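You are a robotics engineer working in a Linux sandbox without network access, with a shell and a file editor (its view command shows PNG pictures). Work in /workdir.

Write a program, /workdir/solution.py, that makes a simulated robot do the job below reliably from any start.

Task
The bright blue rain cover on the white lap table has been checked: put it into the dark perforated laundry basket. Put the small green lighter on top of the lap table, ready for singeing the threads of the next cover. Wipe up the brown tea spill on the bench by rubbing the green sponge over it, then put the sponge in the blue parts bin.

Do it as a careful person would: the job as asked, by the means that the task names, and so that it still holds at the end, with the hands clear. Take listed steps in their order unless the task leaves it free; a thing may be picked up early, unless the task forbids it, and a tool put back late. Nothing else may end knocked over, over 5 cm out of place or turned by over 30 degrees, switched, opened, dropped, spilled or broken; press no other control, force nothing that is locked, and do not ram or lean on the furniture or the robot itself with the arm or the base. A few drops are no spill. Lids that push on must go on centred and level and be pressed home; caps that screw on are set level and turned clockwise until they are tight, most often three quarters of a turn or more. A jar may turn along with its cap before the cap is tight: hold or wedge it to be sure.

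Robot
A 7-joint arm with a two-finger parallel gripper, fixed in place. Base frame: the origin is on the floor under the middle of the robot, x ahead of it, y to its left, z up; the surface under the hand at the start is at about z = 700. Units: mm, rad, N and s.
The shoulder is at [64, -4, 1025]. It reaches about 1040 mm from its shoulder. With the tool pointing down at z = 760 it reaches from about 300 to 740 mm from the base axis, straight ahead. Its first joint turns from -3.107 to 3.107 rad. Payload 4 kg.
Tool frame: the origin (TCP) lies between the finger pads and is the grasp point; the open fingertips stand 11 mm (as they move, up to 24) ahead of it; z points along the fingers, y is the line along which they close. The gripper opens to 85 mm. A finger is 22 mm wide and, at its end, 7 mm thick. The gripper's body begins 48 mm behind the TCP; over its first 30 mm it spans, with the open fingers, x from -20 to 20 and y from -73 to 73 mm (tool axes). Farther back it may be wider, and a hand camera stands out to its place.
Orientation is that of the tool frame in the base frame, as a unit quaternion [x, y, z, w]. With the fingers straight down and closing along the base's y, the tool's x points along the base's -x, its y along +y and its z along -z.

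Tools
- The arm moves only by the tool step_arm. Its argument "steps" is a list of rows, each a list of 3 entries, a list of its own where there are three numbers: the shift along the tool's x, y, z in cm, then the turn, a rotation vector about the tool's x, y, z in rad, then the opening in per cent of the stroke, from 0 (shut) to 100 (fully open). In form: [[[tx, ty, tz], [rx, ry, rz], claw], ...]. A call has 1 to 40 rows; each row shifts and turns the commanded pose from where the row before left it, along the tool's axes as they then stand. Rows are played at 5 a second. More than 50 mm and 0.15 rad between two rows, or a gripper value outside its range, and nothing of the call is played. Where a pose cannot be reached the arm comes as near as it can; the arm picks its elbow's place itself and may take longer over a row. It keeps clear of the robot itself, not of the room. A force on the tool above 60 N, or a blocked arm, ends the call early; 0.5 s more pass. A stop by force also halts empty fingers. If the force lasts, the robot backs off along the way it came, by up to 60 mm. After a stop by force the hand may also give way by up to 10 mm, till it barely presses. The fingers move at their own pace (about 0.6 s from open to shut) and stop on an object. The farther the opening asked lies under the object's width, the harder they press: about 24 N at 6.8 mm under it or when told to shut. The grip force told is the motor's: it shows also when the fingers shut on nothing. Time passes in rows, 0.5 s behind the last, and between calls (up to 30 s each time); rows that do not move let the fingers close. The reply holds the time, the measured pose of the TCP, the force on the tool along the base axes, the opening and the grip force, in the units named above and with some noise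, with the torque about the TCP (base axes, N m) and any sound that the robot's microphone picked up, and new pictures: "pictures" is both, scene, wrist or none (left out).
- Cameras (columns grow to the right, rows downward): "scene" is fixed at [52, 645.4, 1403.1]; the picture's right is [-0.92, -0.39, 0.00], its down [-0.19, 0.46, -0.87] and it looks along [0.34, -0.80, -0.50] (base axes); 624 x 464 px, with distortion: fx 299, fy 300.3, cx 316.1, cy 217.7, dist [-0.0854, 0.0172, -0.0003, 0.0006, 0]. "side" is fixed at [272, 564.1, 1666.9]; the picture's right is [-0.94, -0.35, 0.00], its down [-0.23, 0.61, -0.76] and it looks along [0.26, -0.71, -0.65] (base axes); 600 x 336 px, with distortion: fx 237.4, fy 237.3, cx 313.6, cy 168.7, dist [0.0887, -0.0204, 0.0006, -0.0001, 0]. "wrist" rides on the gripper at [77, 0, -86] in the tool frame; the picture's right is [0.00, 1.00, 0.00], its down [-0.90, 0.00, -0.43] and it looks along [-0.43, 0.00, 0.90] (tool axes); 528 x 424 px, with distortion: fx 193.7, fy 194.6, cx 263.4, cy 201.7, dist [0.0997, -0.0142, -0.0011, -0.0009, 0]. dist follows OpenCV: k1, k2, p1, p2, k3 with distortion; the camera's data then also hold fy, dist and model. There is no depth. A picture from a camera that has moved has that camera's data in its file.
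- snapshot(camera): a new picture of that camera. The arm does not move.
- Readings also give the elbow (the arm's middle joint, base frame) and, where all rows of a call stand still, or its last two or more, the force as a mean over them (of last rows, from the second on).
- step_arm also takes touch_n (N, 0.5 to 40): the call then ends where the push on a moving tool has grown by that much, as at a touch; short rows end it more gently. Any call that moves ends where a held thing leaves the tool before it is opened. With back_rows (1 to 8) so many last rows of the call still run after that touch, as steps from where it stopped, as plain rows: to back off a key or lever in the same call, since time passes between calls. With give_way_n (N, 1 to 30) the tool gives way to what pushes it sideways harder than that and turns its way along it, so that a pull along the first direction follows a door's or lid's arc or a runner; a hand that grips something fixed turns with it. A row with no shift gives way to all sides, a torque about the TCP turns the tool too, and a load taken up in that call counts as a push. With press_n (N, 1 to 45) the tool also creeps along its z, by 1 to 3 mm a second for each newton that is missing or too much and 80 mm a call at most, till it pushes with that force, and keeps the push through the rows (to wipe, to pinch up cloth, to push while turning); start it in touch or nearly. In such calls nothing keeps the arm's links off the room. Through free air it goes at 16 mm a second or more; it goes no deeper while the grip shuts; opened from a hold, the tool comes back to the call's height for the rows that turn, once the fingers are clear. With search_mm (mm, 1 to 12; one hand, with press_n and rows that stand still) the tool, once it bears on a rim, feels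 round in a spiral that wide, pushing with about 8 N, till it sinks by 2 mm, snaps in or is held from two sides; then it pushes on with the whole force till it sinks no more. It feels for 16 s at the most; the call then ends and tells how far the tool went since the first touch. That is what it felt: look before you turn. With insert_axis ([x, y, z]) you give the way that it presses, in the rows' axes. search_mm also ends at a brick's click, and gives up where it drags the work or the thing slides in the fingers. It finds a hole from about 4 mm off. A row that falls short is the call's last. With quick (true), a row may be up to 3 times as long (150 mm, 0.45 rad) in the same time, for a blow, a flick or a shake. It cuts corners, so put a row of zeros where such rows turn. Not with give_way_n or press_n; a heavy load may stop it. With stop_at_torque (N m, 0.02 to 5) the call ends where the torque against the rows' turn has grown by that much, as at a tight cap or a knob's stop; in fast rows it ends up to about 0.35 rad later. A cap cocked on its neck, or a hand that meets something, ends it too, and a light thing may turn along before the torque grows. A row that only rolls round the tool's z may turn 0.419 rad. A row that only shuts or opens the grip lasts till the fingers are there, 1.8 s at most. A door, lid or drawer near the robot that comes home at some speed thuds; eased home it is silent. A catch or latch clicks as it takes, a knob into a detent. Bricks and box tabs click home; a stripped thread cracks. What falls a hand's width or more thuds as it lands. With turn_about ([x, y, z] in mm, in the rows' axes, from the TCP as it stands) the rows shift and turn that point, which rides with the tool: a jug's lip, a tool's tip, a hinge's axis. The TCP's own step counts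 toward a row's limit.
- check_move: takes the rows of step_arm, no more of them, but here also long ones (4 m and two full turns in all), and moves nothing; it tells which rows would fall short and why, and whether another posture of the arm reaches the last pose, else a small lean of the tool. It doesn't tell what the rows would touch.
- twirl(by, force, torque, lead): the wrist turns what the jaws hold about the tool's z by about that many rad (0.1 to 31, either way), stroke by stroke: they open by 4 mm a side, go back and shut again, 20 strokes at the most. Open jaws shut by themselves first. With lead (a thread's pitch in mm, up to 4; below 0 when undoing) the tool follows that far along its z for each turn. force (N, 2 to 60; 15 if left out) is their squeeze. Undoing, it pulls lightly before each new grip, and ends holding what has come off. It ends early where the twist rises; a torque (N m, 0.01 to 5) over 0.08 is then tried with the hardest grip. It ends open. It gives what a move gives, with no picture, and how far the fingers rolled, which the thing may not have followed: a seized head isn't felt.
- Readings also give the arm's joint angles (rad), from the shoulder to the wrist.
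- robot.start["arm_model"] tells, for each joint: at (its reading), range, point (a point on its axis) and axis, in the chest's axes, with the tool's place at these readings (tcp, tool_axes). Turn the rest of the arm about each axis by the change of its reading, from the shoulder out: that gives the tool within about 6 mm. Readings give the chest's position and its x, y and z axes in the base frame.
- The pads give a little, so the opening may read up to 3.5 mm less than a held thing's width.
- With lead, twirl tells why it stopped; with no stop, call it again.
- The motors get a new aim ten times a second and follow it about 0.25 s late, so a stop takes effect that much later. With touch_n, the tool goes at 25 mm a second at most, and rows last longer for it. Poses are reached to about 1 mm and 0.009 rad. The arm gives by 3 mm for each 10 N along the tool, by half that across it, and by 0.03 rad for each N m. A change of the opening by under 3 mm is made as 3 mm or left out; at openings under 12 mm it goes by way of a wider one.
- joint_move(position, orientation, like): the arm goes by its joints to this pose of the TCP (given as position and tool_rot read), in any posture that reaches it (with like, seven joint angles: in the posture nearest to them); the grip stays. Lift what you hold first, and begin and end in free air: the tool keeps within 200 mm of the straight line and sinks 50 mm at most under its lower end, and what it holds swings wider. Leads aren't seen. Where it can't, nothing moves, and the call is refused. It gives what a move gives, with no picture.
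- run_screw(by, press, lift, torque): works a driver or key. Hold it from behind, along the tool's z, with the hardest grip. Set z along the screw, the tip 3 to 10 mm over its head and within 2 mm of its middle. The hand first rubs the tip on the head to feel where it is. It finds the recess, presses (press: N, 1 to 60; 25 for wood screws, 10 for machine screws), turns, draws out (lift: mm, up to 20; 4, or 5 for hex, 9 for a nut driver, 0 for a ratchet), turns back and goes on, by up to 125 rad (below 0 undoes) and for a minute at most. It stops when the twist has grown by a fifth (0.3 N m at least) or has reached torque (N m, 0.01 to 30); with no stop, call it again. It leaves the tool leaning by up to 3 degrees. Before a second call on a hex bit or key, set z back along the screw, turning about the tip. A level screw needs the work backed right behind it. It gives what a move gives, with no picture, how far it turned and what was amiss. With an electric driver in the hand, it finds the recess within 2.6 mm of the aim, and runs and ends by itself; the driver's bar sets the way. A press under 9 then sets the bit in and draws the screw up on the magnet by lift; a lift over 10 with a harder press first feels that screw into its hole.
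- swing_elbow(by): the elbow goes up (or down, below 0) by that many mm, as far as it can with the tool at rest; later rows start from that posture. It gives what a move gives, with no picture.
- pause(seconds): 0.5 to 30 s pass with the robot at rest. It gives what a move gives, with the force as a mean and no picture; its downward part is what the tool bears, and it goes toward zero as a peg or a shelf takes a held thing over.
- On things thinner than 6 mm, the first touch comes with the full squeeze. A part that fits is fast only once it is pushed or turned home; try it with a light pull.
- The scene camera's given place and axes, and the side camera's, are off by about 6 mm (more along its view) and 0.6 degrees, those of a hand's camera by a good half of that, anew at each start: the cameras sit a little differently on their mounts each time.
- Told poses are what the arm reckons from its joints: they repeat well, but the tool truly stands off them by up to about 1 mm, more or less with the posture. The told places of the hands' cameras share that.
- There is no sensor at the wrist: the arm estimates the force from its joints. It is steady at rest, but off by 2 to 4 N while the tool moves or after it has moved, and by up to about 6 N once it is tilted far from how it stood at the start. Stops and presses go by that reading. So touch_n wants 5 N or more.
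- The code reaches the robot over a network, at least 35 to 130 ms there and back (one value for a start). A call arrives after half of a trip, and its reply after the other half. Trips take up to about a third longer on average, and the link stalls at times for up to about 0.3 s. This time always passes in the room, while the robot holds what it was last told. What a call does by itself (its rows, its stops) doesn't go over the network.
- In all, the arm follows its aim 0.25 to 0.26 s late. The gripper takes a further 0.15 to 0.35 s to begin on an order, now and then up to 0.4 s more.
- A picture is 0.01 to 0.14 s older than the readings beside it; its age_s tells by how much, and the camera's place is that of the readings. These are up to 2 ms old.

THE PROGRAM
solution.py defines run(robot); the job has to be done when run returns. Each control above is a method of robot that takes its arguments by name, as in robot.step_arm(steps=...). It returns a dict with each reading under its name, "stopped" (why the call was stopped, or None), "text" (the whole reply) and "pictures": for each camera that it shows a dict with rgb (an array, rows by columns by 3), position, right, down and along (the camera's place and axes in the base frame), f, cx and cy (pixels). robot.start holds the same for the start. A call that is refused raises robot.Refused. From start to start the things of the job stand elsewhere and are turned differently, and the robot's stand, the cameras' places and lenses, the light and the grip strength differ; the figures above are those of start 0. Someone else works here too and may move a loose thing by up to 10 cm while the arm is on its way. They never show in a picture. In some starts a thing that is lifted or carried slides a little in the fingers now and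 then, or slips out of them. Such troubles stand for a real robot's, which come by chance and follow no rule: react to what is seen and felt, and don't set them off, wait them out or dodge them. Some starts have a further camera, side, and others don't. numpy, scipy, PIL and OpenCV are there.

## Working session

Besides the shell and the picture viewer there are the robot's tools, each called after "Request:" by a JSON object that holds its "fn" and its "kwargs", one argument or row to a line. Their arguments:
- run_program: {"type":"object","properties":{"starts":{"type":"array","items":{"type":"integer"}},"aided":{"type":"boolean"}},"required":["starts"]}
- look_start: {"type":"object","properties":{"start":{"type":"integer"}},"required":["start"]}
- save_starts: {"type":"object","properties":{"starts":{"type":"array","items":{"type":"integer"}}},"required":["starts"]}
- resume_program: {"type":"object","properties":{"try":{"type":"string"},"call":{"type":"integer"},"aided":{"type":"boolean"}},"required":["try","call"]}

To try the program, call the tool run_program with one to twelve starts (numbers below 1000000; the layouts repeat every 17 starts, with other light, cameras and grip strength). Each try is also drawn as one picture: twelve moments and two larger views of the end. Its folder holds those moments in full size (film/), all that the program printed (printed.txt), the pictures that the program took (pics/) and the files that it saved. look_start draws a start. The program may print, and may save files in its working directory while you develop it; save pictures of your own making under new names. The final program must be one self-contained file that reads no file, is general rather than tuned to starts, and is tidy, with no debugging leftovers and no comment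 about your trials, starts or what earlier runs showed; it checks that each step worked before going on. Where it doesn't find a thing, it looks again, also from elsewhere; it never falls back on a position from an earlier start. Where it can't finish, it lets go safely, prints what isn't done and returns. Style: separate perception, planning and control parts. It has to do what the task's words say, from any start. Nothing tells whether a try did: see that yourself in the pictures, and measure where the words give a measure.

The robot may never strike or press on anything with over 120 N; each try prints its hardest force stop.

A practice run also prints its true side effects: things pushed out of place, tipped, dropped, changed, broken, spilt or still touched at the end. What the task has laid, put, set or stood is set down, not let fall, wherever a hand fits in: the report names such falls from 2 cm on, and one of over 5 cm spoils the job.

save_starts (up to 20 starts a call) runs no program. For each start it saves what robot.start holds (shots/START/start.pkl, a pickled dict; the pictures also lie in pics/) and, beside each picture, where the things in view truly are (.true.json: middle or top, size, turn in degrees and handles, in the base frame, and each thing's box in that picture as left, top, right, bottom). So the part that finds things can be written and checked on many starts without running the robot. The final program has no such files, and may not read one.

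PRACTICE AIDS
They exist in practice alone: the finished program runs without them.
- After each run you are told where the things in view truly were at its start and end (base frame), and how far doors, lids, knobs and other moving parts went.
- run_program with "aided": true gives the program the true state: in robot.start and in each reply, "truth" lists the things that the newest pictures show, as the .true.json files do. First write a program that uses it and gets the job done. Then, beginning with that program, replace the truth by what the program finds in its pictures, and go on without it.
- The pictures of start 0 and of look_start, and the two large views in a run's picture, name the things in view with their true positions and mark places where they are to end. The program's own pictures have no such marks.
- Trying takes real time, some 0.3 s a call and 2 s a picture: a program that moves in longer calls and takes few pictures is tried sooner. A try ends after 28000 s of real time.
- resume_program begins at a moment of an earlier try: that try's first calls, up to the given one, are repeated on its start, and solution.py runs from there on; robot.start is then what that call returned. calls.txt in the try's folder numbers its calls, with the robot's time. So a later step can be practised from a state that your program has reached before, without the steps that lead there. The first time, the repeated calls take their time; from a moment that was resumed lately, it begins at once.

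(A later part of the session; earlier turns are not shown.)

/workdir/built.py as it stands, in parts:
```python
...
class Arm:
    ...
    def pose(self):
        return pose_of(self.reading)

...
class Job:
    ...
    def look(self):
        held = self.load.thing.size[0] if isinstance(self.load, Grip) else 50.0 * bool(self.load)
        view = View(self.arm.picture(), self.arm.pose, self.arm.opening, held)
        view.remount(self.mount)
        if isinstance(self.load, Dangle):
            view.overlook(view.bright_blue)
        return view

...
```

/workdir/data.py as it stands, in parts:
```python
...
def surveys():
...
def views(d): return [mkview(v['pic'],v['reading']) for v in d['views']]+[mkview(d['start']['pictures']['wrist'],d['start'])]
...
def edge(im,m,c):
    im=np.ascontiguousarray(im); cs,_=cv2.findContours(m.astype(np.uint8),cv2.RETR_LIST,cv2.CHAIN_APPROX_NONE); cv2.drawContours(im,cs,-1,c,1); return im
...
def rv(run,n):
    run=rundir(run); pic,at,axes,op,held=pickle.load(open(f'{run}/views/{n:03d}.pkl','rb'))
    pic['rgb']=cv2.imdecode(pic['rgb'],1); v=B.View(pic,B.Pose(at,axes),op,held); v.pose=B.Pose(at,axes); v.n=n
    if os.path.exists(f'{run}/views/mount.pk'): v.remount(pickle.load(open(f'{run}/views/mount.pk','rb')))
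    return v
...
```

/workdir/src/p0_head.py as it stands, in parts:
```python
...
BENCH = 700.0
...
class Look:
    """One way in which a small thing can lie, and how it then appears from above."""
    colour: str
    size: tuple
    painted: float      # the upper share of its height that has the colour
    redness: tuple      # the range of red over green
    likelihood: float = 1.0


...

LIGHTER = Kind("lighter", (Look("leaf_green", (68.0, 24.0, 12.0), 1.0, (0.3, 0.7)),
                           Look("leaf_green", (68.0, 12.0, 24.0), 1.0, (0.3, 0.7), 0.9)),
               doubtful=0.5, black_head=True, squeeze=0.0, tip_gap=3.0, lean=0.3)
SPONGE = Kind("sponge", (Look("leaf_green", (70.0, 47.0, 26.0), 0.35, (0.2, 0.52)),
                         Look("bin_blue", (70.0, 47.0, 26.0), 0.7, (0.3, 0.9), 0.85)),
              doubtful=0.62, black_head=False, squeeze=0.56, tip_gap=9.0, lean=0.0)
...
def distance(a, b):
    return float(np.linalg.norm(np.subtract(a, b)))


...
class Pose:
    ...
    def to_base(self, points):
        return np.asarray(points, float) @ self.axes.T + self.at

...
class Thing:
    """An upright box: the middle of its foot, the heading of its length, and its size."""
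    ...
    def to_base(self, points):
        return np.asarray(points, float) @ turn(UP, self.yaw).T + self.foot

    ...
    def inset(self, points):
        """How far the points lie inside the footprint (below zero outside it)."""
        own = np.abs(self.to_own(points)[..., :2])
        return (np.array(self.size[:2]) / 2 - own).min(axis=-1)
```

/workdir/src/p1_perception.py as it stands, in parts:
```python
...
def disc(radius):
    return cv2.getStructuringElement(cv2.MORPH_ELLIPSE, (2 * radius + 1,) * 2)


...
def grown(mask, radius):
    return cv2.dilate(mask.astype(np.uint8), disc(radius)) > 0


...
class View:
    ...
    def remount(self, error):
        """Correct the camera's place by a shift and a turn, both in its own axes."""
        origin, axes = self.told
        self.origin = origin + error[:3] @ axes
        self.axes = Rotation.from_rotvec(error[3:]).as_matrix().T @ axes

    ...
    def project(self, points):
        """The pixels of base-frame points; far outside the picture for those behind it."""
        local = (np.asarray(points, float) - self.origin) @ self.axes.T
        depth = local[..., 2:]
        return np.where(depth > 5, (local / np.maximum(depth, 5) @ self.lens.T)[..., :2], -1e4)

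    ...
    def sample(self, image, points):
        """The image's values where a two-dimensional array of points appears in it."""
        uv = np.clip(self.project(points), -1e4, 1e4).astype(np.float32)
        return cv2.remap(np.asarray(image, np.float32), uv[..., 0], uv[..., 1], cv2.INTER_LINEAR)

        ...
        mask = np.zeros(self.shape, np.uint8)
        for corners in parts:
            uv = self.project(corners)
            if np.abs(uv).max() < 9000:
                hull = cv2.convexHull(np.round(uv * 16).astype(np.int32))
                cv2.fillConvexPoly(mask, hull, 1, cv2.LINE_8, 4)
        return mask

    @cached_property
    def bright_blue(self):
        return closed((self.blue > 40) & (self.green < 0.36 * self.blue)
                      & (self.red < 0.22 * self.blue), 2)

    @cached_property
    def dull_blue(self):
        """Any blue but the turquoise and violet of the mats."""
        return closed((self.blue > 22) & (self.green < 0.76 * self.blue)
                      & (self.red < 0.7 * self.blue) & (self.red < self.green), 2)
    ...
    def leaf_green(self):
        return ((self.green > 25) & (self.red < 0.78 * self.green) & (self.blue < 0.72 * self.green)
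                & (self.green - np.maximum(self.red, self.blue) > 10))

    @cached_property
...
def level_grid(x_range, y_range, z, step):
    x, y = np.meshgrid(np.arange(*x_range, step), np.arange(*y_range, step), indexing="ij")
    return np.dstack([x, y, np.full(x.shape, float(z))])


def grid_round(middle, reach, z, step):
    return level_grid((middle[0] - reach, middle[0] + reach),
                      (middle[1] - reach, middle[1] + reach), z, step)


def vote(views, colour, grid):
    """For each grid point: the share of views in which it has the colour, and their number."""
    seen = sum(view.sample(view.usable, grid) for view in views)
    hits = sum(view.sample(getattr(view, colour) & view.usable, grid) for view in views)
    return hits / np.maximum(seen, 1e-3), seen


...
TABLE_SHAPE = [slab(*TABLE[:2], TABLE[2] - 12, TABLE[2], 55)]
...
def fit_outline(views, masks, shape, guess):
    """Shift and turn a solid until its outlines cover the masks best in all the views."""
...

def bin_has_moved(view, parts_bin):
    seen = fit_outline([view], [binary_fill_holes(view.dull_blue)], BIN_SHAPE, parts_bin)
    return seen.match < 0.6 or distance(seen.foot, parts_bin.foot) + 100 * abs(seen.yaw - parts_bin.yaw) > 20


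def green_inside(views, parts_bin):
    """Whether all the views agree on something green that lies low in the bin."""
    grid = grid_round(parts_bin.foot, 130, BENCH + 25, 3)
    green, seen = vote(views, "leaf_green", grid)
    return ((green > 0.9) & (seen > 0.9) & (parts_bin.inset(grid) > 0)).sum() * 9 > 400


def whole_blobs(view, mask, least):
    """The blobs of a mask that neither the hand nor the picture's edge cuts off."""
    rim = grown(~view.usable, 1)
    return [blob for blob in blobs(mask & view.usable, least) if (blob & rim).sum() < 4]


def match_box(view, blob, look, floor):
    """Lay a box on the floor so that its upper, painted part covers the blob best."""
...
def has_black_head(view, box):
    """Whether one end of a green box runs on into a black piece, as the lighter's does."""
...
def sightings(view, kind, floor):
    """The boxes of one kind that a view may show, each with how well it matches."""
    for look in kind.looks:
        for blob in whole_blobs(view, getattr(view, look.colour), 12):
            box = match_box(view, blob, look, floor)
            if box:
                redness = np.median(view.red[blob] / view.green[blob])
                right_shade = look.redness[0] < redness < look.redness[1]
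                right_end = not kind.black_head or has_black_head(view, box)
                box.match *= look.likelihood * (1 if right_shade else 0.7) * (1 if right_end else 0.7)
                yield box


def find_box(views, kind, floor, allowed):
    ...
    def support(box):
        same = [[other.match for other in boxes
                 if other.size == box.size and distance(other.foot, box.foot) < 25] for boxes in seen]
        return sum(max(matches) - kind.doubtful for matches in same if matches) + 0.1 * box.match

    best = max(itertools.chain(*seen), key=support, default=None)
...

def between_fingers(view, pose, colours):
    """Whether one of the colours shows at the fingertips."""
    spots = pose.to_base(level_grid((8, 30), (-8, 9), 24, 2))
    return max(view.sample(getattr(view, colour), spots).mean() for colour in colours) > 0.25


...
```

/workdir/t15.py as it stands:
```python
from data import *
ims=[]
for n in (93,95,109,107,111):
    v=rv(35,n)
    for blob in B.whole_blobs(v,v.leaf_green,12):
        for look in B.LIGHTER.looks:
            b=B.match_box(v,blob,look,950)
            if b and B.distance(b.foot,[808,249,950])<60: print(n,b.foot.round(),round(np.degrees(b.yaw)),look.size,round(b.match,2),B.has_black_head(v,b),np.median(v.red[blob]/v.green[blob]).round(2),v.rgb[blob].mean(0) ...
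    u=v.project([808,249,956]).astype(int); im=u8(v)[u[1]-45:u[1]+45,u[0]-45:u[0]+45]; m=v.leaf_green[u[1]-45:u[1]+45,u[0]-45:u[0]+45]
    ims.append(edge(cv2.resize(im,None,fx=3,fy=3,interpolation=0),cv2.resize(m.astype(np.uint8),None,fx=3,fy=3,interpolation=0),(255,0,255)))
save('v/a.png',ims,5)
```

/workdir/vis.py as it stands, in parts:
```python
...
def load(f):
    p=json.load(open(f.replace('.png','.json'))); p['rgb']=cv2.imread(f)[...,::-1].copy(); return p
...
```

View /workdir/v/a.png

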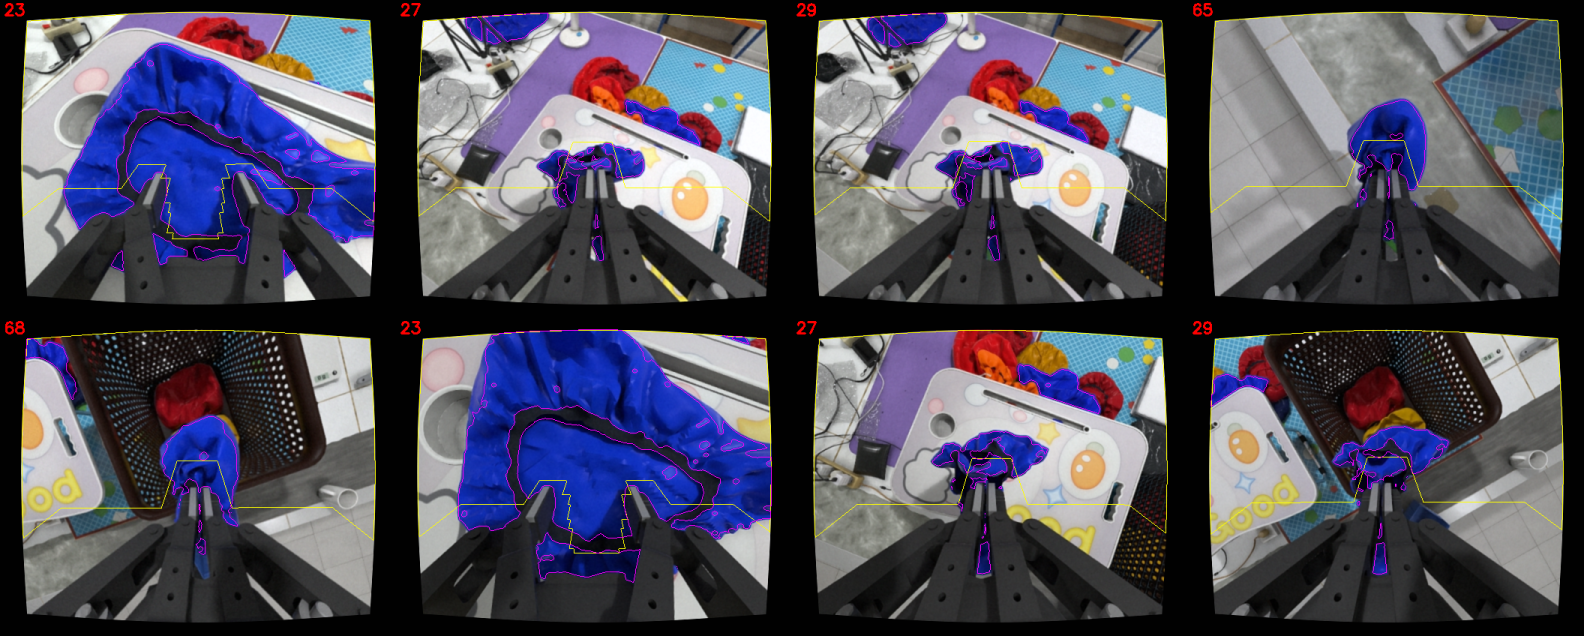

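```bash
cd /workdir && grep "step_arm\|joint" runs/009_start35/log.txt | sed -E 's/\{[^}]*\} t[0-9.]+ //; s/F\[[^]]*\] //; s/ \[.(mean|stop|out).*//' | awk 'NR>14 && NR<76' | cut -c1-110
```

```text
#26 step_arm 12 [786.5, 385.8, 1211.1] w1.5/41.9 q[ 0.53  0.82  0.22  0.38 -0.21  1.15  0.05] 
#28 step_arm 2 [760.1, 372.5, 1251.1] w1.5/41.9 q[ 0.53  0.75  0.22  0.39 -0.2   1.22  0.04] 
#30 step_arm 13 [299.9, 308.7, 1180.2] w1.5/42.1 q[ 1.23  0.13  0.27  1.31  0.09  1.63 -0.96] 
#31 step_arm 3 [300.3, 308.8, 1180.0] w85.1/0.1 q[ 1.23  0.13  0.27  1.31  0.09  1.63 -0.95]
#33 step_arm 13 [388.8, -80.2, 1177.9] w85.1/0.0 q[ 0.65 -0.1   0.84  1.51  0.04  1.55  0.19] 
#35 step_arm 11 [309.0, -470.2, 1180.2] w85.1/0.1 q[-0.8   0.61  0.98  0.74 -0.71  1.95  1.4 ] 
#37 step_arm 12 [506.3, -305.1, 1239.0] w85.1/0.0 q[ 0.81 -0.08  1.34  1.56  0.15  0.8  -0.1 ] 
#39 step_arm 6 [593.1, -96.9, 1240.2] w85.1/0.1 q[ 0.95 -0.03  1.11  1.56  0.06  0.8  -0.04] 
#41 step_arm 7 [583.2, 133.8, 1241.0] w85.1/0.0 q[ 1.08 -0.02  0.83  1.54  0.01  0.81 -0.  ] 
#43 step_arm 7 [479.0, 337.6, 1241.1] w85.1/0.0 q[ 1.23 -0.02  0.56  1.55 -0.    0.8   0.02] 
#45 step_arm 15 [702.4, -161.6, 1179.1] w85.1/0.1 q[-0.02  0.72  0.84  0.52 -0.61  1.67  0.09] 
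#47 step_arm 4 [663.4, -276.0, 1182.5] w85.1/0.1 q[-0.26  0.73  0.78  0.48 -0.65  1.7   0.26] 
#49 step_arm 23 [296.5, 264.2, 975.9] w85.1/0.0 q[ 1.23  0.12  0.46  1.99 -0.09  0.95  0.26] 
#51 step_arm 4 [214.4, 320.9, 977.5] w85.1/0.1 q[ 1.42  0.13  0.32  1.97 -0.03  0.95 -0.1 ] 
#53 step_arm 3 [214.9, 320.7, 977.7] w60.5/0.0 q[ 1.42  0.12  0.32  1.97 -0.03  0.95 -0.1 ]
#54 step_arm 1 [223.2, 316.6, 943.3] w60.5/0.1 q[ 1.43  0.18  0.39  2.05 -0.08  0.83 -0.02] 
#56 step_arm 3 [289.0, 272.9, 944.0] w60.5/0.1 q[ 1.23  0.18  0.44  2.05 -0.13  0.84  0.26] 
#58 step_arm 5 [308.3, 321.1, 784.7] w60.5/0.1 q[ 0.56  0.66 -0.42  2.47 -0.39 -0.48  0.55] 
#60 step_arm 4 [308.9, 322.3, 722.7] w60.5/0.4 q[ 0.57  0.91 -0.4   2.46 -0.3  -0.72  0.52]
#62 step_arm 1 [308.9, 321.9, 725.1] w60.5/0.2 q[ 0.57  0.9  -0.4   2.46 -0.3  -0.71  0.52] 
#63 step_arm 3 [309.2, 322.0, 727.6] w3.3/8.3 q[ 0.57  0.89 -0.4   2.47 -0.3  -0.72  0.52]
#64 step_arm 10 [310.6, 322.4, 909.5] w3.3/8.1 q[ 0.83  0.19 -0.04  2.34 -0.45  0.12  0.56] 
#66 step_arm 40 [607.4, 55.1, 1233.4] w2.9/7.5 q[ 0.45  0.33  0.61  0.97 -0.27  1.49  0.19] 
#67 step_arm 12 [651.4, -206.3, 1234.6] w2.9/7.3 q[-0.18  0.65  0.66  0.4  -0.51  1.8   0.13] 
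#69 step_arm 13 [761.5, -245.4, 1075.5] w2.9/7.6 q[-0.23  0.94  0.61  0.37 -0.54  1.54  0.11] 
#70 step_arm 14 [822.8, -267.6, 834.5] w2.9/7.7 q[-0.21  1.22  0.58  0.55 -0.62  1.11  0.18] 
#71 step_arm 3 [822.4, -267.5, 835.0] w59.6/0.1 q[-0.2   1.22  0.58  0.57 -0.62  1.1   0.19]
#72 step_arm 16 [737.1, -235.8, 1124.0] w59.6/0.1 q[-0.22  0.86  0.64  0.38 -0.56  1.61  0.11] 
#73 step_arm 4 [703.7, -163.1, 1181.8] w59.6/0.0 q[-0.06  0.71  0.67  0.49 -0.48  1.66  0.05] 
#75 step_arm 4 [664.5, -274.8, 1181.9] w59.6/0.1 q[-0.28  0.72  0.68  0.48 -0.56  1.68  0.24] 
#77 step_arm 3 [664.6, -274.6, 1182.2] w47.5/0.1 q[-0.28  0.72  0.68  0.48 -0.56  1.68  0.24]
#78 step_arm 25 [247.3, 186.9, 867.5] w47.5/0.0 q[ 0.85  0.21  0.08  2.33 -0.02  0.6   1.05] 
#80 step_arm 3 [246.1, 186.6, 781.4] w47.5/0.1 q[ 0.8   0.48  0.03  2.44 -0.07  0.22  1.08] 
#82 step_arm 1 [245.3, 184.1, 753.5] w47.5/0.0 q[ 0.78  0.58  0.    2.46 -0.07  0.1   1.08] 
#83 step_arm 2 [246.0, 185.0, 726.5] w47.5/0.1 q[ 0.79  0.69  0.01  2.46 -0.07 -0.    1.07] 
#85 step_arm 3 [246.1, 185.0, 726.7] w24.0/41.8 q[ 0.79  0.69  0.01  2.46 -0.07 -0.    1.07]
#86 step_arm 2 [246.3, 184.8, 772.0] w24.0/42.2 q[ 0.81  0.52  0.03  2.45 -0.06  0.18  1.06] 
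#87 step_arm 40 [717.7, 275.7, 1022.8] w24.0/41.9 q[ 0.53  0.79  0.4   0.84 -0.36  1.22  0.29] 
#88 step_arm 4 [800.0, 250.2, 1025.0] w24.0/42.3 q[ 0.4   0.99  0.42  0.41 -0.39  1.37  0.09] 
#89 step_arm 4 [802.3, 246.6, 991.4] w24.0/41.5 q[ 0.42  0.98  0.41  0.55 -0.39  1.25  0.11]
#90 step_arm 3 [802.3, 246.6, 991.2] w47.5/0.0 q[ 0.42  0.98  0.41  0.55 -0.39  1.25  0.11]
#91 step_arm 4 [786.6, 241.1, 1061.5] w47.5/0.1 q[ 0.39  0.96  0.41  0.36 -0.37  1.46  0.07] 
#92 step_arm 5 [691.9, 261.0, 1134.8] w47.5/0.1 q[ 0.53  0.72  0.42  0.61 -0.3   1.5   0.04] 
#94 step_arm 3 [721.8, 166.8, 1135.0] w47.5/0.0 q[ 0.35  0.71  0.39  0.62 -0.33  1.5   0.2 ] 
#96 step_arm 2 [719.0, 165.7, 1173.7] w47.5/0.1 q[ 0.3   0.76  0.38  0.38 -0.35  1.68  0.15] 
#97 step_arm 13 [299.9, 310.7, 1181.9] w47.5/0.1 q[ 1.32  0.13  0.37  1.31  0.08  1.63 -0.94] 
#98 step_arm 3 [300.3, 310.8, 1181.8] w85.1/0.1 q[ 1.31  0.13  0.37  1.31  0.08  1.63 -0.94]
#100 step_arm 13 [387.8, -81.0, 1180.4] w85.1/0.0 q[ 0.77 -0.12  0.93  1.5   0.07  1.56  0.16] 
#102 step_arm 11 [309.2, -469.6, 1179.7] w85.1/0.1 q[-0.8   0.61  0.99  0.74 -0.71  1.96  1.4 ] 
#104 step_arm 12 [507.1, -304.5, 1238.7] w85.1/0.0 q[ 1.02  0.14  1.84  1.56 -0.35  0.83  0.3 ] 
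#106 step_arm 6 [591.4, -96.9, 1239.9] w85.1/0.1 q[ 1.34  0.2   1.83  1.55 -0.46  0.88  0.39] 
#108 step_arm 7 [582.8, 132.5, 1240.8] w85.1/0.1 q[ 1.74  0.26  1.88  1.56 -0.58  0.91  0.47] 
#110 step_arm 7 [478.5, 339.9, 1241.2] w85.1/0.1 q[ 2.26  0.18  1.87  1.56 -0.45  0.87  0.39] 
#112 step_arm 3 [478.8, 339.5, 1241.1] w48.4/0.0 q[ 2.26  0.18  1.87  1.56 -0.45  0.87  0.39]
#113 step_arm 14 [382.0, 10.2, 866.8] w48.4/0.0 q[ 2.34 -0.39  2.23  2.27  0.48  0.58  0.04] 
#115 step_arm 2 [381.7, 10.6, 907.3] w48.4/0.0 q[ 2.2  -0.29  2.1   2.21  0.31  0.71  0.18] 
#116 step_arm 17 [384.8, 305.1, 1103.8] w48.4/0.0 q[ 3.06 -0.63  1.56  1.43  0.76  1.66 -1.27]
#117 step_arm 2 [387.3, 304.6, 1126.2] w48.4/0.0 q[ 3.07 -0.56  1.62  1.37  0.7   1.67 -1.2 ]
#118 step_arm 2 [387.2, 303.6, 1138.3] w48.4/0.1 q[ 3.06 -0.6   1.54  1.34  0.74  1.72 -1.23]
#119 step_arm 2 [388.8, 302.5, 1150.2] w48.4/0.1 q[ 3.06 -0.58  1.54  1.31  0.74  1.74 -1.21]
#120 step_arm 8 [303.9, 211.6, 889.2] w48.4/0.1 q[ 2.82 -0.84  1.5   2.25  1.03  1.16 -1.31] 
```

```bash
cd /workdir && python t15.py && python - <<'E'
from data import *
np.set_printoptions(linewidth=220)
for n in (93,95):
    v=rv(35,n); u=v.project([808,249,962]).astype(int)
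    p=v.rgb[u[1]-30:u[1]+30:3,u[0]-30:u[0]+30:3]
    print(n); print((p[...,1]-np.maximum(p[...,0],p[...,2])).round().astype(int)); print(v.rgb[u[1],u[0]], v.rgb[u[1],u[0]+25])
E
```

```text
93 [805. 250. 950.] 19 (68.0, 24.0, 12.0) 0.36 False 0.69 [101. 146.  97.] 366
93 [802. 251. 950.] 19 (68.0, 12.0, 24.0) 0.44 False 0.69 [101. 146.  97.] 366
95 [816. 250. 950.] 18 (68.0, 24.0, 12.0) 0.7 True 0.54 [ 74. 131.  67.] 692
95 [814. 249. 950.] 18 (68.0, 12.0, 24.0) 0.77 True 0.54 [ 74. 131.  67.] 692
109 [817. 253. 950.] 17 (68.0, 24.0, 12.0) 0.61 True 0.58 [ 81. 135.  74.] 188
109 [813. 250. 950.] 17 (68.0, 12.0, 24.0) 0.76 True 0.58 [ 81. 135.  74.] 188
107 [819. 252. 950.] 18 (68.0, 24.0, 12.0) 0.6 True 0.57 [ 70. 121.  63.] 301
107 [815. 246. 950.] 18 (68.0, 12.0, 24.0) 0.66 True 0.57 [ 70. 121.  63.] 301
111 [818. 261. 950.] 17 (68.0, 24.0, 12.0) 0.09 False 0.71 [ 76. 107.  73.] 34
111 [813. 262. 950.] 17 (68.0, 12.0, 24.0) 0.1 False 0.71 [ 76. 107.  73.] 34
93
[[ -3   0  -1  -1   0  -1  -3  -2   5  18  19  17  18   6  -2  -5  -5  -2   0   1]
 [  0  -1   0  -1   1   0  -4   2  32  40  37  35  37  26  -4  -4  -9  -3  -1  -1]
 [ -1  -1   1  -1  -2  -5  -3   2  35  40  36  35  33  28  -3  -6  -9  -8  -3  -3]
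 [  0   0   0  -2  -1  -3  -2   5  37  40  36  35  32  29  -3  -6 -16 -16  -5  -3]
 [  0  -1  -2  -1  -4  -4  -3   6  39  42  37  35  34  30  -6 -17 -31 -27  -6  -4]
 [  0  -2   1  -3  -3  -4  -4   6  39  42  38  37  34  30 -17 -30 -33 -23  -9  -2]
 [ -1  -1   1  -1  -3  -6  -7   5  39  44  39  38  37  18 -29 -27 -32 -18  -9  -7]
 [  0   0  -2  -4  -4  -7 -15  -3  40  45  41  39  39  14 -23 -23 -33 -14  -7  -8]
 [  0  -1  -1  -4  -4  -6 -10   0  42  46  42  41  40  20 -16 -18 -32 -14  -4  -5]
 [ -2   0   1  -5  -6  -5  -6   2  43  48  44  42  41  19 -15 -20 -31 -18  -5  -4]
 [ -1   0  -4  -5  -5  -4  -5   5  43  50  46  43  43  19 -13 -16 -27 -26  -9  -4]
 [  2   1  -4  -3  -3  -2  -3   7  44  51  49  45  48  17 -11 -14 -24 -34 -17  -6]
 [  1  -2  -3  -3  -3  -3  -2   7  46  50  50  49  47  16 -15 -15 -19 -29 -30 -13]
 [ -2  -4  -4  -3  -2  -2  -2   8  44  52  52  48  46   9 -23 -25 -27 -28 -33 -29]
 [ -2  -4  -3  -4  -6  -3  -5   7  46  55  54  54  49   5 -29 -29 -29 -30 -32 -30]
 [ -4  -2  -3  -2  -1  -4  -6   5  44  53  52  50  47   6 -12  -8  -9 -10  -8 -10]
 [ -3  -1  -2  -2  -2  -4  -3   1  11  13  13  14  12  -3  -6  -5  -4  -6  -6  -6]
 [ -3  -3  -1  -2  -3  -1  -4  -1  -1  -3  -2  -5  -3  -5  -3  -3  -4  -4  -4  -2]
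 [ -2  -2  -2  -3  -4  -2  -6  -2  -3  -2  -3  -4  -4  -4  -3  -4  -3  -3  -3  -4]
 [ -1  -2  -1  -1  -2  -2  -3  -2   0   0  -1   1   0  -3  -2  -3  -3  -3  -2  -4]]
[123.84997 170.03847 120.17022] [231.46458 231.87561 239.30399]
95
[[ -1   0   0   2  -1   0   0  -1   2  13  14  11  11   4  -3  -3  -3  -6  -2   1]
 [  0   0  -1   1   0   0  -2  -2  24  57  59  58  53  31   1  -3  -4  -8  -1  -1]
 [  0   2   0   0  -1  -2  -3  -2  23  63  65  62  55  37   4  -3  -5  -8  -5  -2]
 [ -1   0   1   0   0  -1  -2  -1  26  62  65  63  56  39   3  -3  -5 -11 -13  -5]
 [ -1   0   1   1   0  -1  -2  -3  25  62  64  63  57  40   3  -6 -14 -31 -25  -6]
 [  1   0   1   0   0  -2  -5  -3  24  63  64  63  60  42   3 -14 -31 -32 -23  -8]
 [  1  -1   0   0   0  -3  -6  -7  23  60  65  65  60  44 -10 -29 -27 -32 -19  -8]
 [ -3   2   0   0  -2  -2  -4 -15  15  61  66  63  61  43 -15 -23 -21 -33 -16  -6]
 [  0   1   0   0  -3  -3  -5 -12  12  60  65  62  62  44  -8 -16 -18 -31 -17  -4]
 [ -1   0  -1  -1  -4  -3  -5  -4  21  60  63  64  62  45  -4 -15 -17 -30 -22  -6]
 [  0  -2   0  -1  -2  -4  -4  -3  22  61  64  64  61  46  -3 -15 -14 -26 -30  -8]
 [  0  -1   0   0  -1  -3  -3  -4  22  61  64  66  60  45  -3 -14 -14 -21 -32 -20]
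 [  0   0  -1  -4  -2  -2  -3  -3  23  60  65  65  63  49  -4 -12 -15 -16 -25 -31]
 [  0  -1  -1  -5  -4  -2  -2   0  20  62  63  62  63  47  -7 -22 -23 -26 -27 -31]
 [  0  -1  -4  -4  -3  -4  -3  -1  21  59  65  64  61  48 -13 -30 -31 -30 -30 -32]
 [ -1  -1  -5  -1  -2  -3  -3  -3  18  57  58  60  59  44 -12 -15 -10 -10 -10 -12]
 [ -5  -3  -3  -2  -2  -3  -4  -3   3  20  22  22  19  12  -6  -7  -5  -4  -3  -6]
 [ -4  -5  -4  -1  -1  -3  -3  -1  -2  -2  -1   0   1  -2  -3  -2  -5  -2  -3  -2]
 [ -6  -4  -4  -3  -3  -4  -3  -3  -3  -1  -2  -1  -1  -3   0  -3  -3  -3  -5  -4]
 [ -7  -4  -3  -5  -3  -3  -3  -3  -1  -2  -2  -2  -1  -1   0  -2  -2   0  -1  -3]]
[ 67.98996  131.70494   57.649128] [180.10156 194.13962 216.63777]
```

```bash
cd /workdir && cat > t16.py <<'E'
from data import *
S=surveys(); M=pickle.load(open('mount.pkl','rb'))
def newmask(v):
    g=v.green-np.maximum(v.red,v.blue); peak=cv2.dilate(g,B.disc(4))
    seed=(g>12)&(g>0.13*v.green)
    return B.grown(seed,2)&(g>7)&((g>0.38*peak)|(g>0.28*v.green))
rows={'L':[],'S':[],'O':[]}
for s,d in S.items():
    T=d['T']; vs=views(d)[:7]
    for v in vs: v.remount(M[s])
    sh=np.array(T['scouring sponge']['centre'])-[330,-330,713]
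    table=B.Thing(np.array([800,0,700.])+sh,np.pi/2,B.TABLE)
    for i,v in enumerate(vs):
        for mi,m in enumerate((v.leaf_green,newmask(v))):
            for blob in B.whole_blobs(v,m,12):
                bs=[B.match_box(v,blob,l,700) for l in B.LIGHTER.looks+B.SPONGE.looks[:1]]
                b=next((b for b in bs if b),None)
                if not b or not(120<b.foot[0]<800 and table.inset(b.foot)<0): continue
                k='L' if B.distance(b.foot[:2],T['thread lighter']['centre'][:2])<30 else 'S' if B.distance(b.foot[:2],T['scouring sponge']['centre'][:2])<30 else 'O'
                r,g,bl=np.median(v.rgb[blob],axis=0)
                rows[k].append((s,i,mi,*[x.match if x else 0 for x in bs],r/g,(r-bl)/(g-min(r,bl)),B.has_black_head(v,bs[0]) if bs[0] else 0,blob.sum()))
np.set_printoptions(precision=2,suppress=True,linewidth=200)
for k,r in rows.items():
    r=np.array(r,float)
    for mi in (0,1):
        q=r[r[:,2]==mi]
        print(k,mi,len(q)); print(np.percentile(q[:,3:],[0,5,25,50,75,95,100],axis=0).T)
pickle.dump(rows,open('v/rows.pkl','wb'))
E
python t16.py
```

```text
L 0 28
[[  0.65   0.65   0.7    0.72   0.75   0.81   0.81]
 [  0.58   0.63   0.69   0.73   0.8    0.86   0.86]
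 [  0.33   0.35   0.37   0.38   0.4    0.41   0.41]
 [  0.53   0.53   0.54   0.55   0.56   0.57   0.57]
 [  0.08   0.09   0.1    0.11   0.12   0.13   0.13]
 [  1.     1.     1.     1.     1.     1.     1.  ]
 [148.   149.7  160.75 169.5  183.25 216.7  259.  ]]
L 1 28
[[  0.69   0.73   0.76   0.79   0.82   0.87   0.88]
 [  0.55   0.59   0.65   0.69   0.77   0.87   0.89]
 [  0.39   0.4    0.41   0.42   0.43   0.45   0.45]
 [  0.53   0.53   0.54   0.56   0.57   0.58   0.59]
 [  0.08   0.09   0.1    0.11   0.11   0.12   0.13]
 [  1.     1.     1.     1.     1.     1.     1.  ]
 [167.   169.05 176.75 184.   201.25 238.1  280.  ]]
S 0 32
[[  0.46   0.49   0.51   0.54   0.56   0.6    0.63]
 [  0.26   0.28   0.33   0.35   0.42   0.48   0.51]
 [  0.89   0.9    0.91   0.92   0.94   0.96   0.96]
 [  0.41   0.41   0.42   0.42   0.43   0.44   0.44]
 [ -0.15  -0.13  -0.13  -0.12  -0.11  -0.1   -0.09]
 [  0.     0.     1.     1.     1.     1.     1.  ]
 [355.   371.05 394.75 404.   443.   487.45 528.  ]]
S 1 31
[[  0.45   0.48   0.51   0.53   0.55   0.58   0.58]
 [  0.26   0.27   0.33   0.35   0.39   0.47   0.49]
 [  0.91   0.91   0.92   0.94   0.95   0.96   0.98]
 [  0.41   0.41   0.42   0.42   0.43   0.44   0.44]
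 [ -0.15  -0.13  -0.13  -0.12  -0.11  -0.1   -0.09]
 [  0.     0.     0.5    1.     1.     1.     1.  ]
 [380.   386.5  405.5  413.   454.   501.   535.  ]]
O 0 86
[[  0.22   0.32   0.48   0.51   0.53   0.58   0.61]
 [  0.26   0.29   0.34   0.38   0.45   0.54   0.56]
 [  0.     0.17   0.5    0.57   0.59   0.61   0.63]
 [  0.51   0.57   0.6    0.62   0.69   0.71   0.74]
 [ -0.02   0.02   0.08   0.1    0.16   0.26   0.35]
 [  0.     0.     0.     0.     0.     0.     0.  ]
 [ 47.    57.5  224.25 274.   325.5  359.5  429.  ]]
O 1 139
[[  0.11   0.12   0.16   0.49   0.52   0.59   0.61]
 [  0.     0.     0.12   0.32   0.39   0.53   0.6 ]
 [  0.     0.     0.08   0.57   0.64   0.66   0.67]
 [  0.52   0.59   0.62   0.7    0.81   0.84   0.86]
 [ -0.22  -0.08   0.06   0.1    0.29   0.43   0.51]
 [  0.     0.     0.     0.     1.     1.     1.  ]
 [ 28.    31.9   38.   215.   323.   411.4  504.  ]]
```

```bash
cd /workdir && python - <<'E'
from data import *
S=surveys()
for s,d in S.items():
    T=d['T']; sh=np.array(T['scouring sponge']['centre'])-[330,-330,713]
    f=lambda n:(np.array(T[n]['centre'])-sh)[:2].round().astype(int)
    print(s%17,'shift',sh[:2].round(),'L',f('thread lighter'),round(T['thread lighter']['yaw']),'bin',f('parts bin'),round(T['parts bin']['yaw']),'basket',f('laundry basket'),'cover',f('bright blue rain cover'),'sp',round(T['scouring sponge']['yaw']), list(d['start']['pictures']))
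print([ (n,np.round(np.array(t['centre'])-sh)) for n,t in T.items()])
E
```

```text
Traceback (most recent call last):
  File "<stdin>", line 6, in <module>
KeyError: 'yaw'
```

View /workdir/start0/pics/000_scene.png

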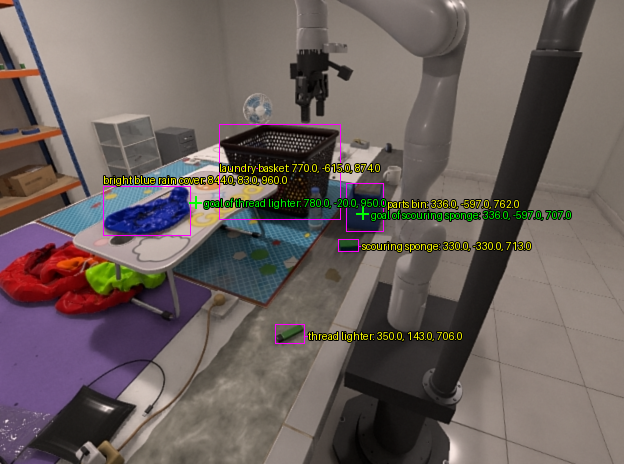

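```bash
cd /workdir && python - <<'E'
from data import *
S=surveys()
for s,d in S.items():
    T=d['T']; sh=np.array(T['scouring sponge']['centre'])-[330,-330,713]
    f=lambda n:(np.array(T[n]['centre'])-sh)[:2].round().astype(int)
    print(s%17,'shift',sh[:2].round(),'L',f('thread lighter'),round(T['thread lighter'].get('yaw',-999)),'bin',f('parts bin'),round(T['parts bin'].get('yaw',-999)),'basket',f('laundry basket'),'cover',f('bright blue rain cover'), list(d['start']['pictures']))
print([ (n,np.round(np.array(t['centre'])-sh)) for n,t in T.items()])
E
python - <<'E'
import re
def sub(f,a,b,n=1):
    s=open(f).read(); assert s.count(a)>=1,(f,a); open(f,'w').write(s.replace(a,b) if n==0 else s.replace(a,b,n))
import glob
p0,p1,p2,p3,p4=sorted(glob.glob('/workdir/src/p*.py'))
sub(p0,"    redness: tuple      # the range of red over green\n","    hue: tuple          # in degrees\n")
sub(p0,"1.0, (0.3, 0.7)),","1.0, (103, 120)),")
sub(p0,"1.0, (0.3, 0.7), 0.9)),","1.0, (103, 120), 0.85)),")
sub(p0,"0.35, (0.2, 0.52)),","0.35, (120, 140)),")
sub(p0,"0.7, (0.3, 0.9), 0.85)),","0.7, (190, 240), 0.85)),")
sub(p1,'''        return ((self.green > 25) & (self.red < 0.78 * self.green) & (self.blue < 0.72 * self.green)
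                & (self.green - np.maximum(self.red, self.blue) > 10))
''','''        """Judged by the excess of green, which glare leaves much as it is."""
        excess = self.green - np.maximum(self.red, self.blue)
        core = (excess > 12) & (excess > 0.13 * self.green)
        level = np.minimum(0.38 * cv2.dilate(excess, disc(4)), 0.28 * self.green)
        return grown(core, 2) & (excess > np.maximum(level, 7))
''')
sub(p1,'''    @cached_property
    def bright_blue(self):''','''    def hue(self, mask):
        colour = np.median(self.rgb[mask], axis=0).reshape(1, 1, 3)
        return cv2.cvtColor(colour, cv2.COLOR_RGB2HSV)[0, 0, 0]

    @cached_property
    def bright_blue(self):''')
sub(p1,'''                redness = np.median(view.red[blob] / view.green[blob])
                right_shade = look.redness[0] < redness < look.redness[1]
''','''                right_shade = look.hue[0] < view.hue(blob) < look.hue[1]
''')
sub(p1,'''        same = [[other.match for other in boxes
                 if other.size == box.size and distance(other.foot, box.foot) < 25] for boxes in seen]
        return sum(max(matches) - kind.doubtful for matches in same if matches) + 0.1 * box.match
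''','''        same = [[other.match for other in boxes if distance(other.foot, box.foot) < 25] for boxes in seen]
        return sum(max(matches + [kind.doubtful]) - kind.doubtful for matches in same) + 0.1 * box.match
''')
sub(p1,'''def bin_has_moved(view, parts_bin):''','''def refit_table(views, table):
    """The lap table, sought near where it stood."""
    seen = fit_outline(views, [view.table_top for view in views], TABLE_SHAPE, table)
    return seen if seen.match > 0.8 and distance(seen.foot, table.foot) > 20 else table


def bin_has_moved(view, parts_bin):''')
sub(p1,'''def green_inside(views, parts_bin):
    """Whether all the views agree on something green that lies low in the bin."""
    grid = grid_round(parts_bin.foot, 130, BENCH + 25, 3)
    green, seen = vote(views, "leaf_green", grid)
    return ((green > 0.9) & (seen > 0.9) & (parts_bin.inset(grid) > 0)).sum() * 9 > 400
''','''def green_within(views, thing, z, margin):
    """Whether the views agree on something green at height z, so far inside a thing's edge."""
    grid = grid_round(thing.foot, 0.6 * thing.size[0], z, 3)
    green, seen = vote(views, "leaf_green", grid)
    return ((green > 0.9) & (seen > 0.9) & (thing.inset(grid) > margin)).sum() * 9 > 400
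''')
sub(p1,'''def between_fingers(view, pose, colours):
    """Whether one of the colours shows at the fingertips."""
    spots = pose.to_base(level_grid((8, 30), (-8, 9), 24, 2))
    return max(view.sample(getattr(view, colour), spots).mean() for colour in colours) > 0.25
''','''def cover_at_fingertips(view, pose):
    spots = pose.to_base(level_grid((8, 30), (-8, 9), 24, 2))
    return view.sample(view.bright_blue, spots).mean() > 0.25
''')
E
grep -n "green_inside\|between_fingers" src/*.py devtail.py
```

```text
0 shift [0. 0.] L [350 143] -124 bin [ 336 -597] 11 basket [ 770 -615] cover [844  83] ['scene', 'wrist', 'side']
1 shift [ 50. 350.] L [ 198 -169] 103 bin [ 310 -497] 98 basket [ 770 -615] cover [844  83] ['scene', 'wrist', 'side']
2 shift [  0. 100.] L [323 267] -77 bin [ 317 -549] -41 basket [ 770 -615] cover [844  83] ['scene', 'wrist', 'side']
3 shift [0. 0.] L [345 -48] -87 bin [ 296 -549] 31 basket [ 770 -615] cover [844  83] ['scene', 'wrist', 'side']
4 shift [  0. 300.] L [323 252] -80 bin [ 347 -603] -165 basket [ 770 -615] cover [844  83] ['scene', 'wrist', 'side']
5 shift [  0. 100.] L [322 166] -13 bin [ 288 -498] -119 basket [ 770 -615] cover [844  83] ['scene', 'wrist', 'side']
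6 shift [  0. 100.] L [441 108] -85 bin [ 312 -500] 71 basket [ 770 -615] cover [844  83] ['scene', 'wrist', 'side']
7 shift [  0. 200.] L [280  94] 154 bin [ 265 -480] 26 basket [ 770 -615] cover [844  83] ['scene', 'wrist', 'side']
8 shift [  0. 200.] L [201 203] -105 bin [ 278 -524] 60 basket [ 770 -615] cover [844  83] ['scene', 'wrist', 'side']
9 shift [  0. 300.] L [266 -34] 10 bin [ 272 -551] 154 basket [ 770 -615] cover [844  83] ['scene', 'wrist', 'side']
10 shift [  0. 300.] L [395  83] -176 bin [ 315 -584] -136 basket [ 770 -615] cover [844  83] ['scene', 'wrist', 'side']
11 shift [  0. 100.] L [382 -29] -162 bin [ 294 -575] 65 basket [ 770 -615] cover [844  83] ['scene', 'wrist', 'side']
12 shift [  0. 250.] L [361 104] -179 bin [ 323 -589] -5 basket [ 770 -615] cover [844  83] ['scene', 'wrist', 'side']
13 shift [  0. 250.] L [241  10] -18 bin [ 338 -600] -168 basket [ 770 -615] cover [844  83] ['scene', 'wrist', 'side']
14 shift [  0. 100.] L [324 -11] 161 bin [ 311 -525] 112 basket [ 770 -615] cover [844  83] ['scene', 'wrist', 'side']
15 shift [  0. 350.] L [324 -14] -81 bin [ 280 -556] 166 basket [ 770 -615] cover [844  83] ['scene', 'wrist', 'side']
16 shift [ 50. 150.] L [210 132] 178 bin [ 290 -547] -165 basket [ 770 -615] cover [844  83] ['scene', 'wrist', 'side']
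src/p4_job.py:113:        return between_fingers(view or self.look(), self.arm.pose, colours)
src/p4_job.py:330:        return green_inside(views, parts_bin)
devtail.py:29:        if callable(G[n]) and (n.startswith("find_") or n in "mount_error locate_cover cloth_is_there box_is_there between_fingers spill_left cover_on_rim bin_has_moved green_inside has_moved".split()): wrapf(G, n)Traceback (most recent call last):
  File "<stdin>", line 7, in <module>
KeyError: 'centre'
```

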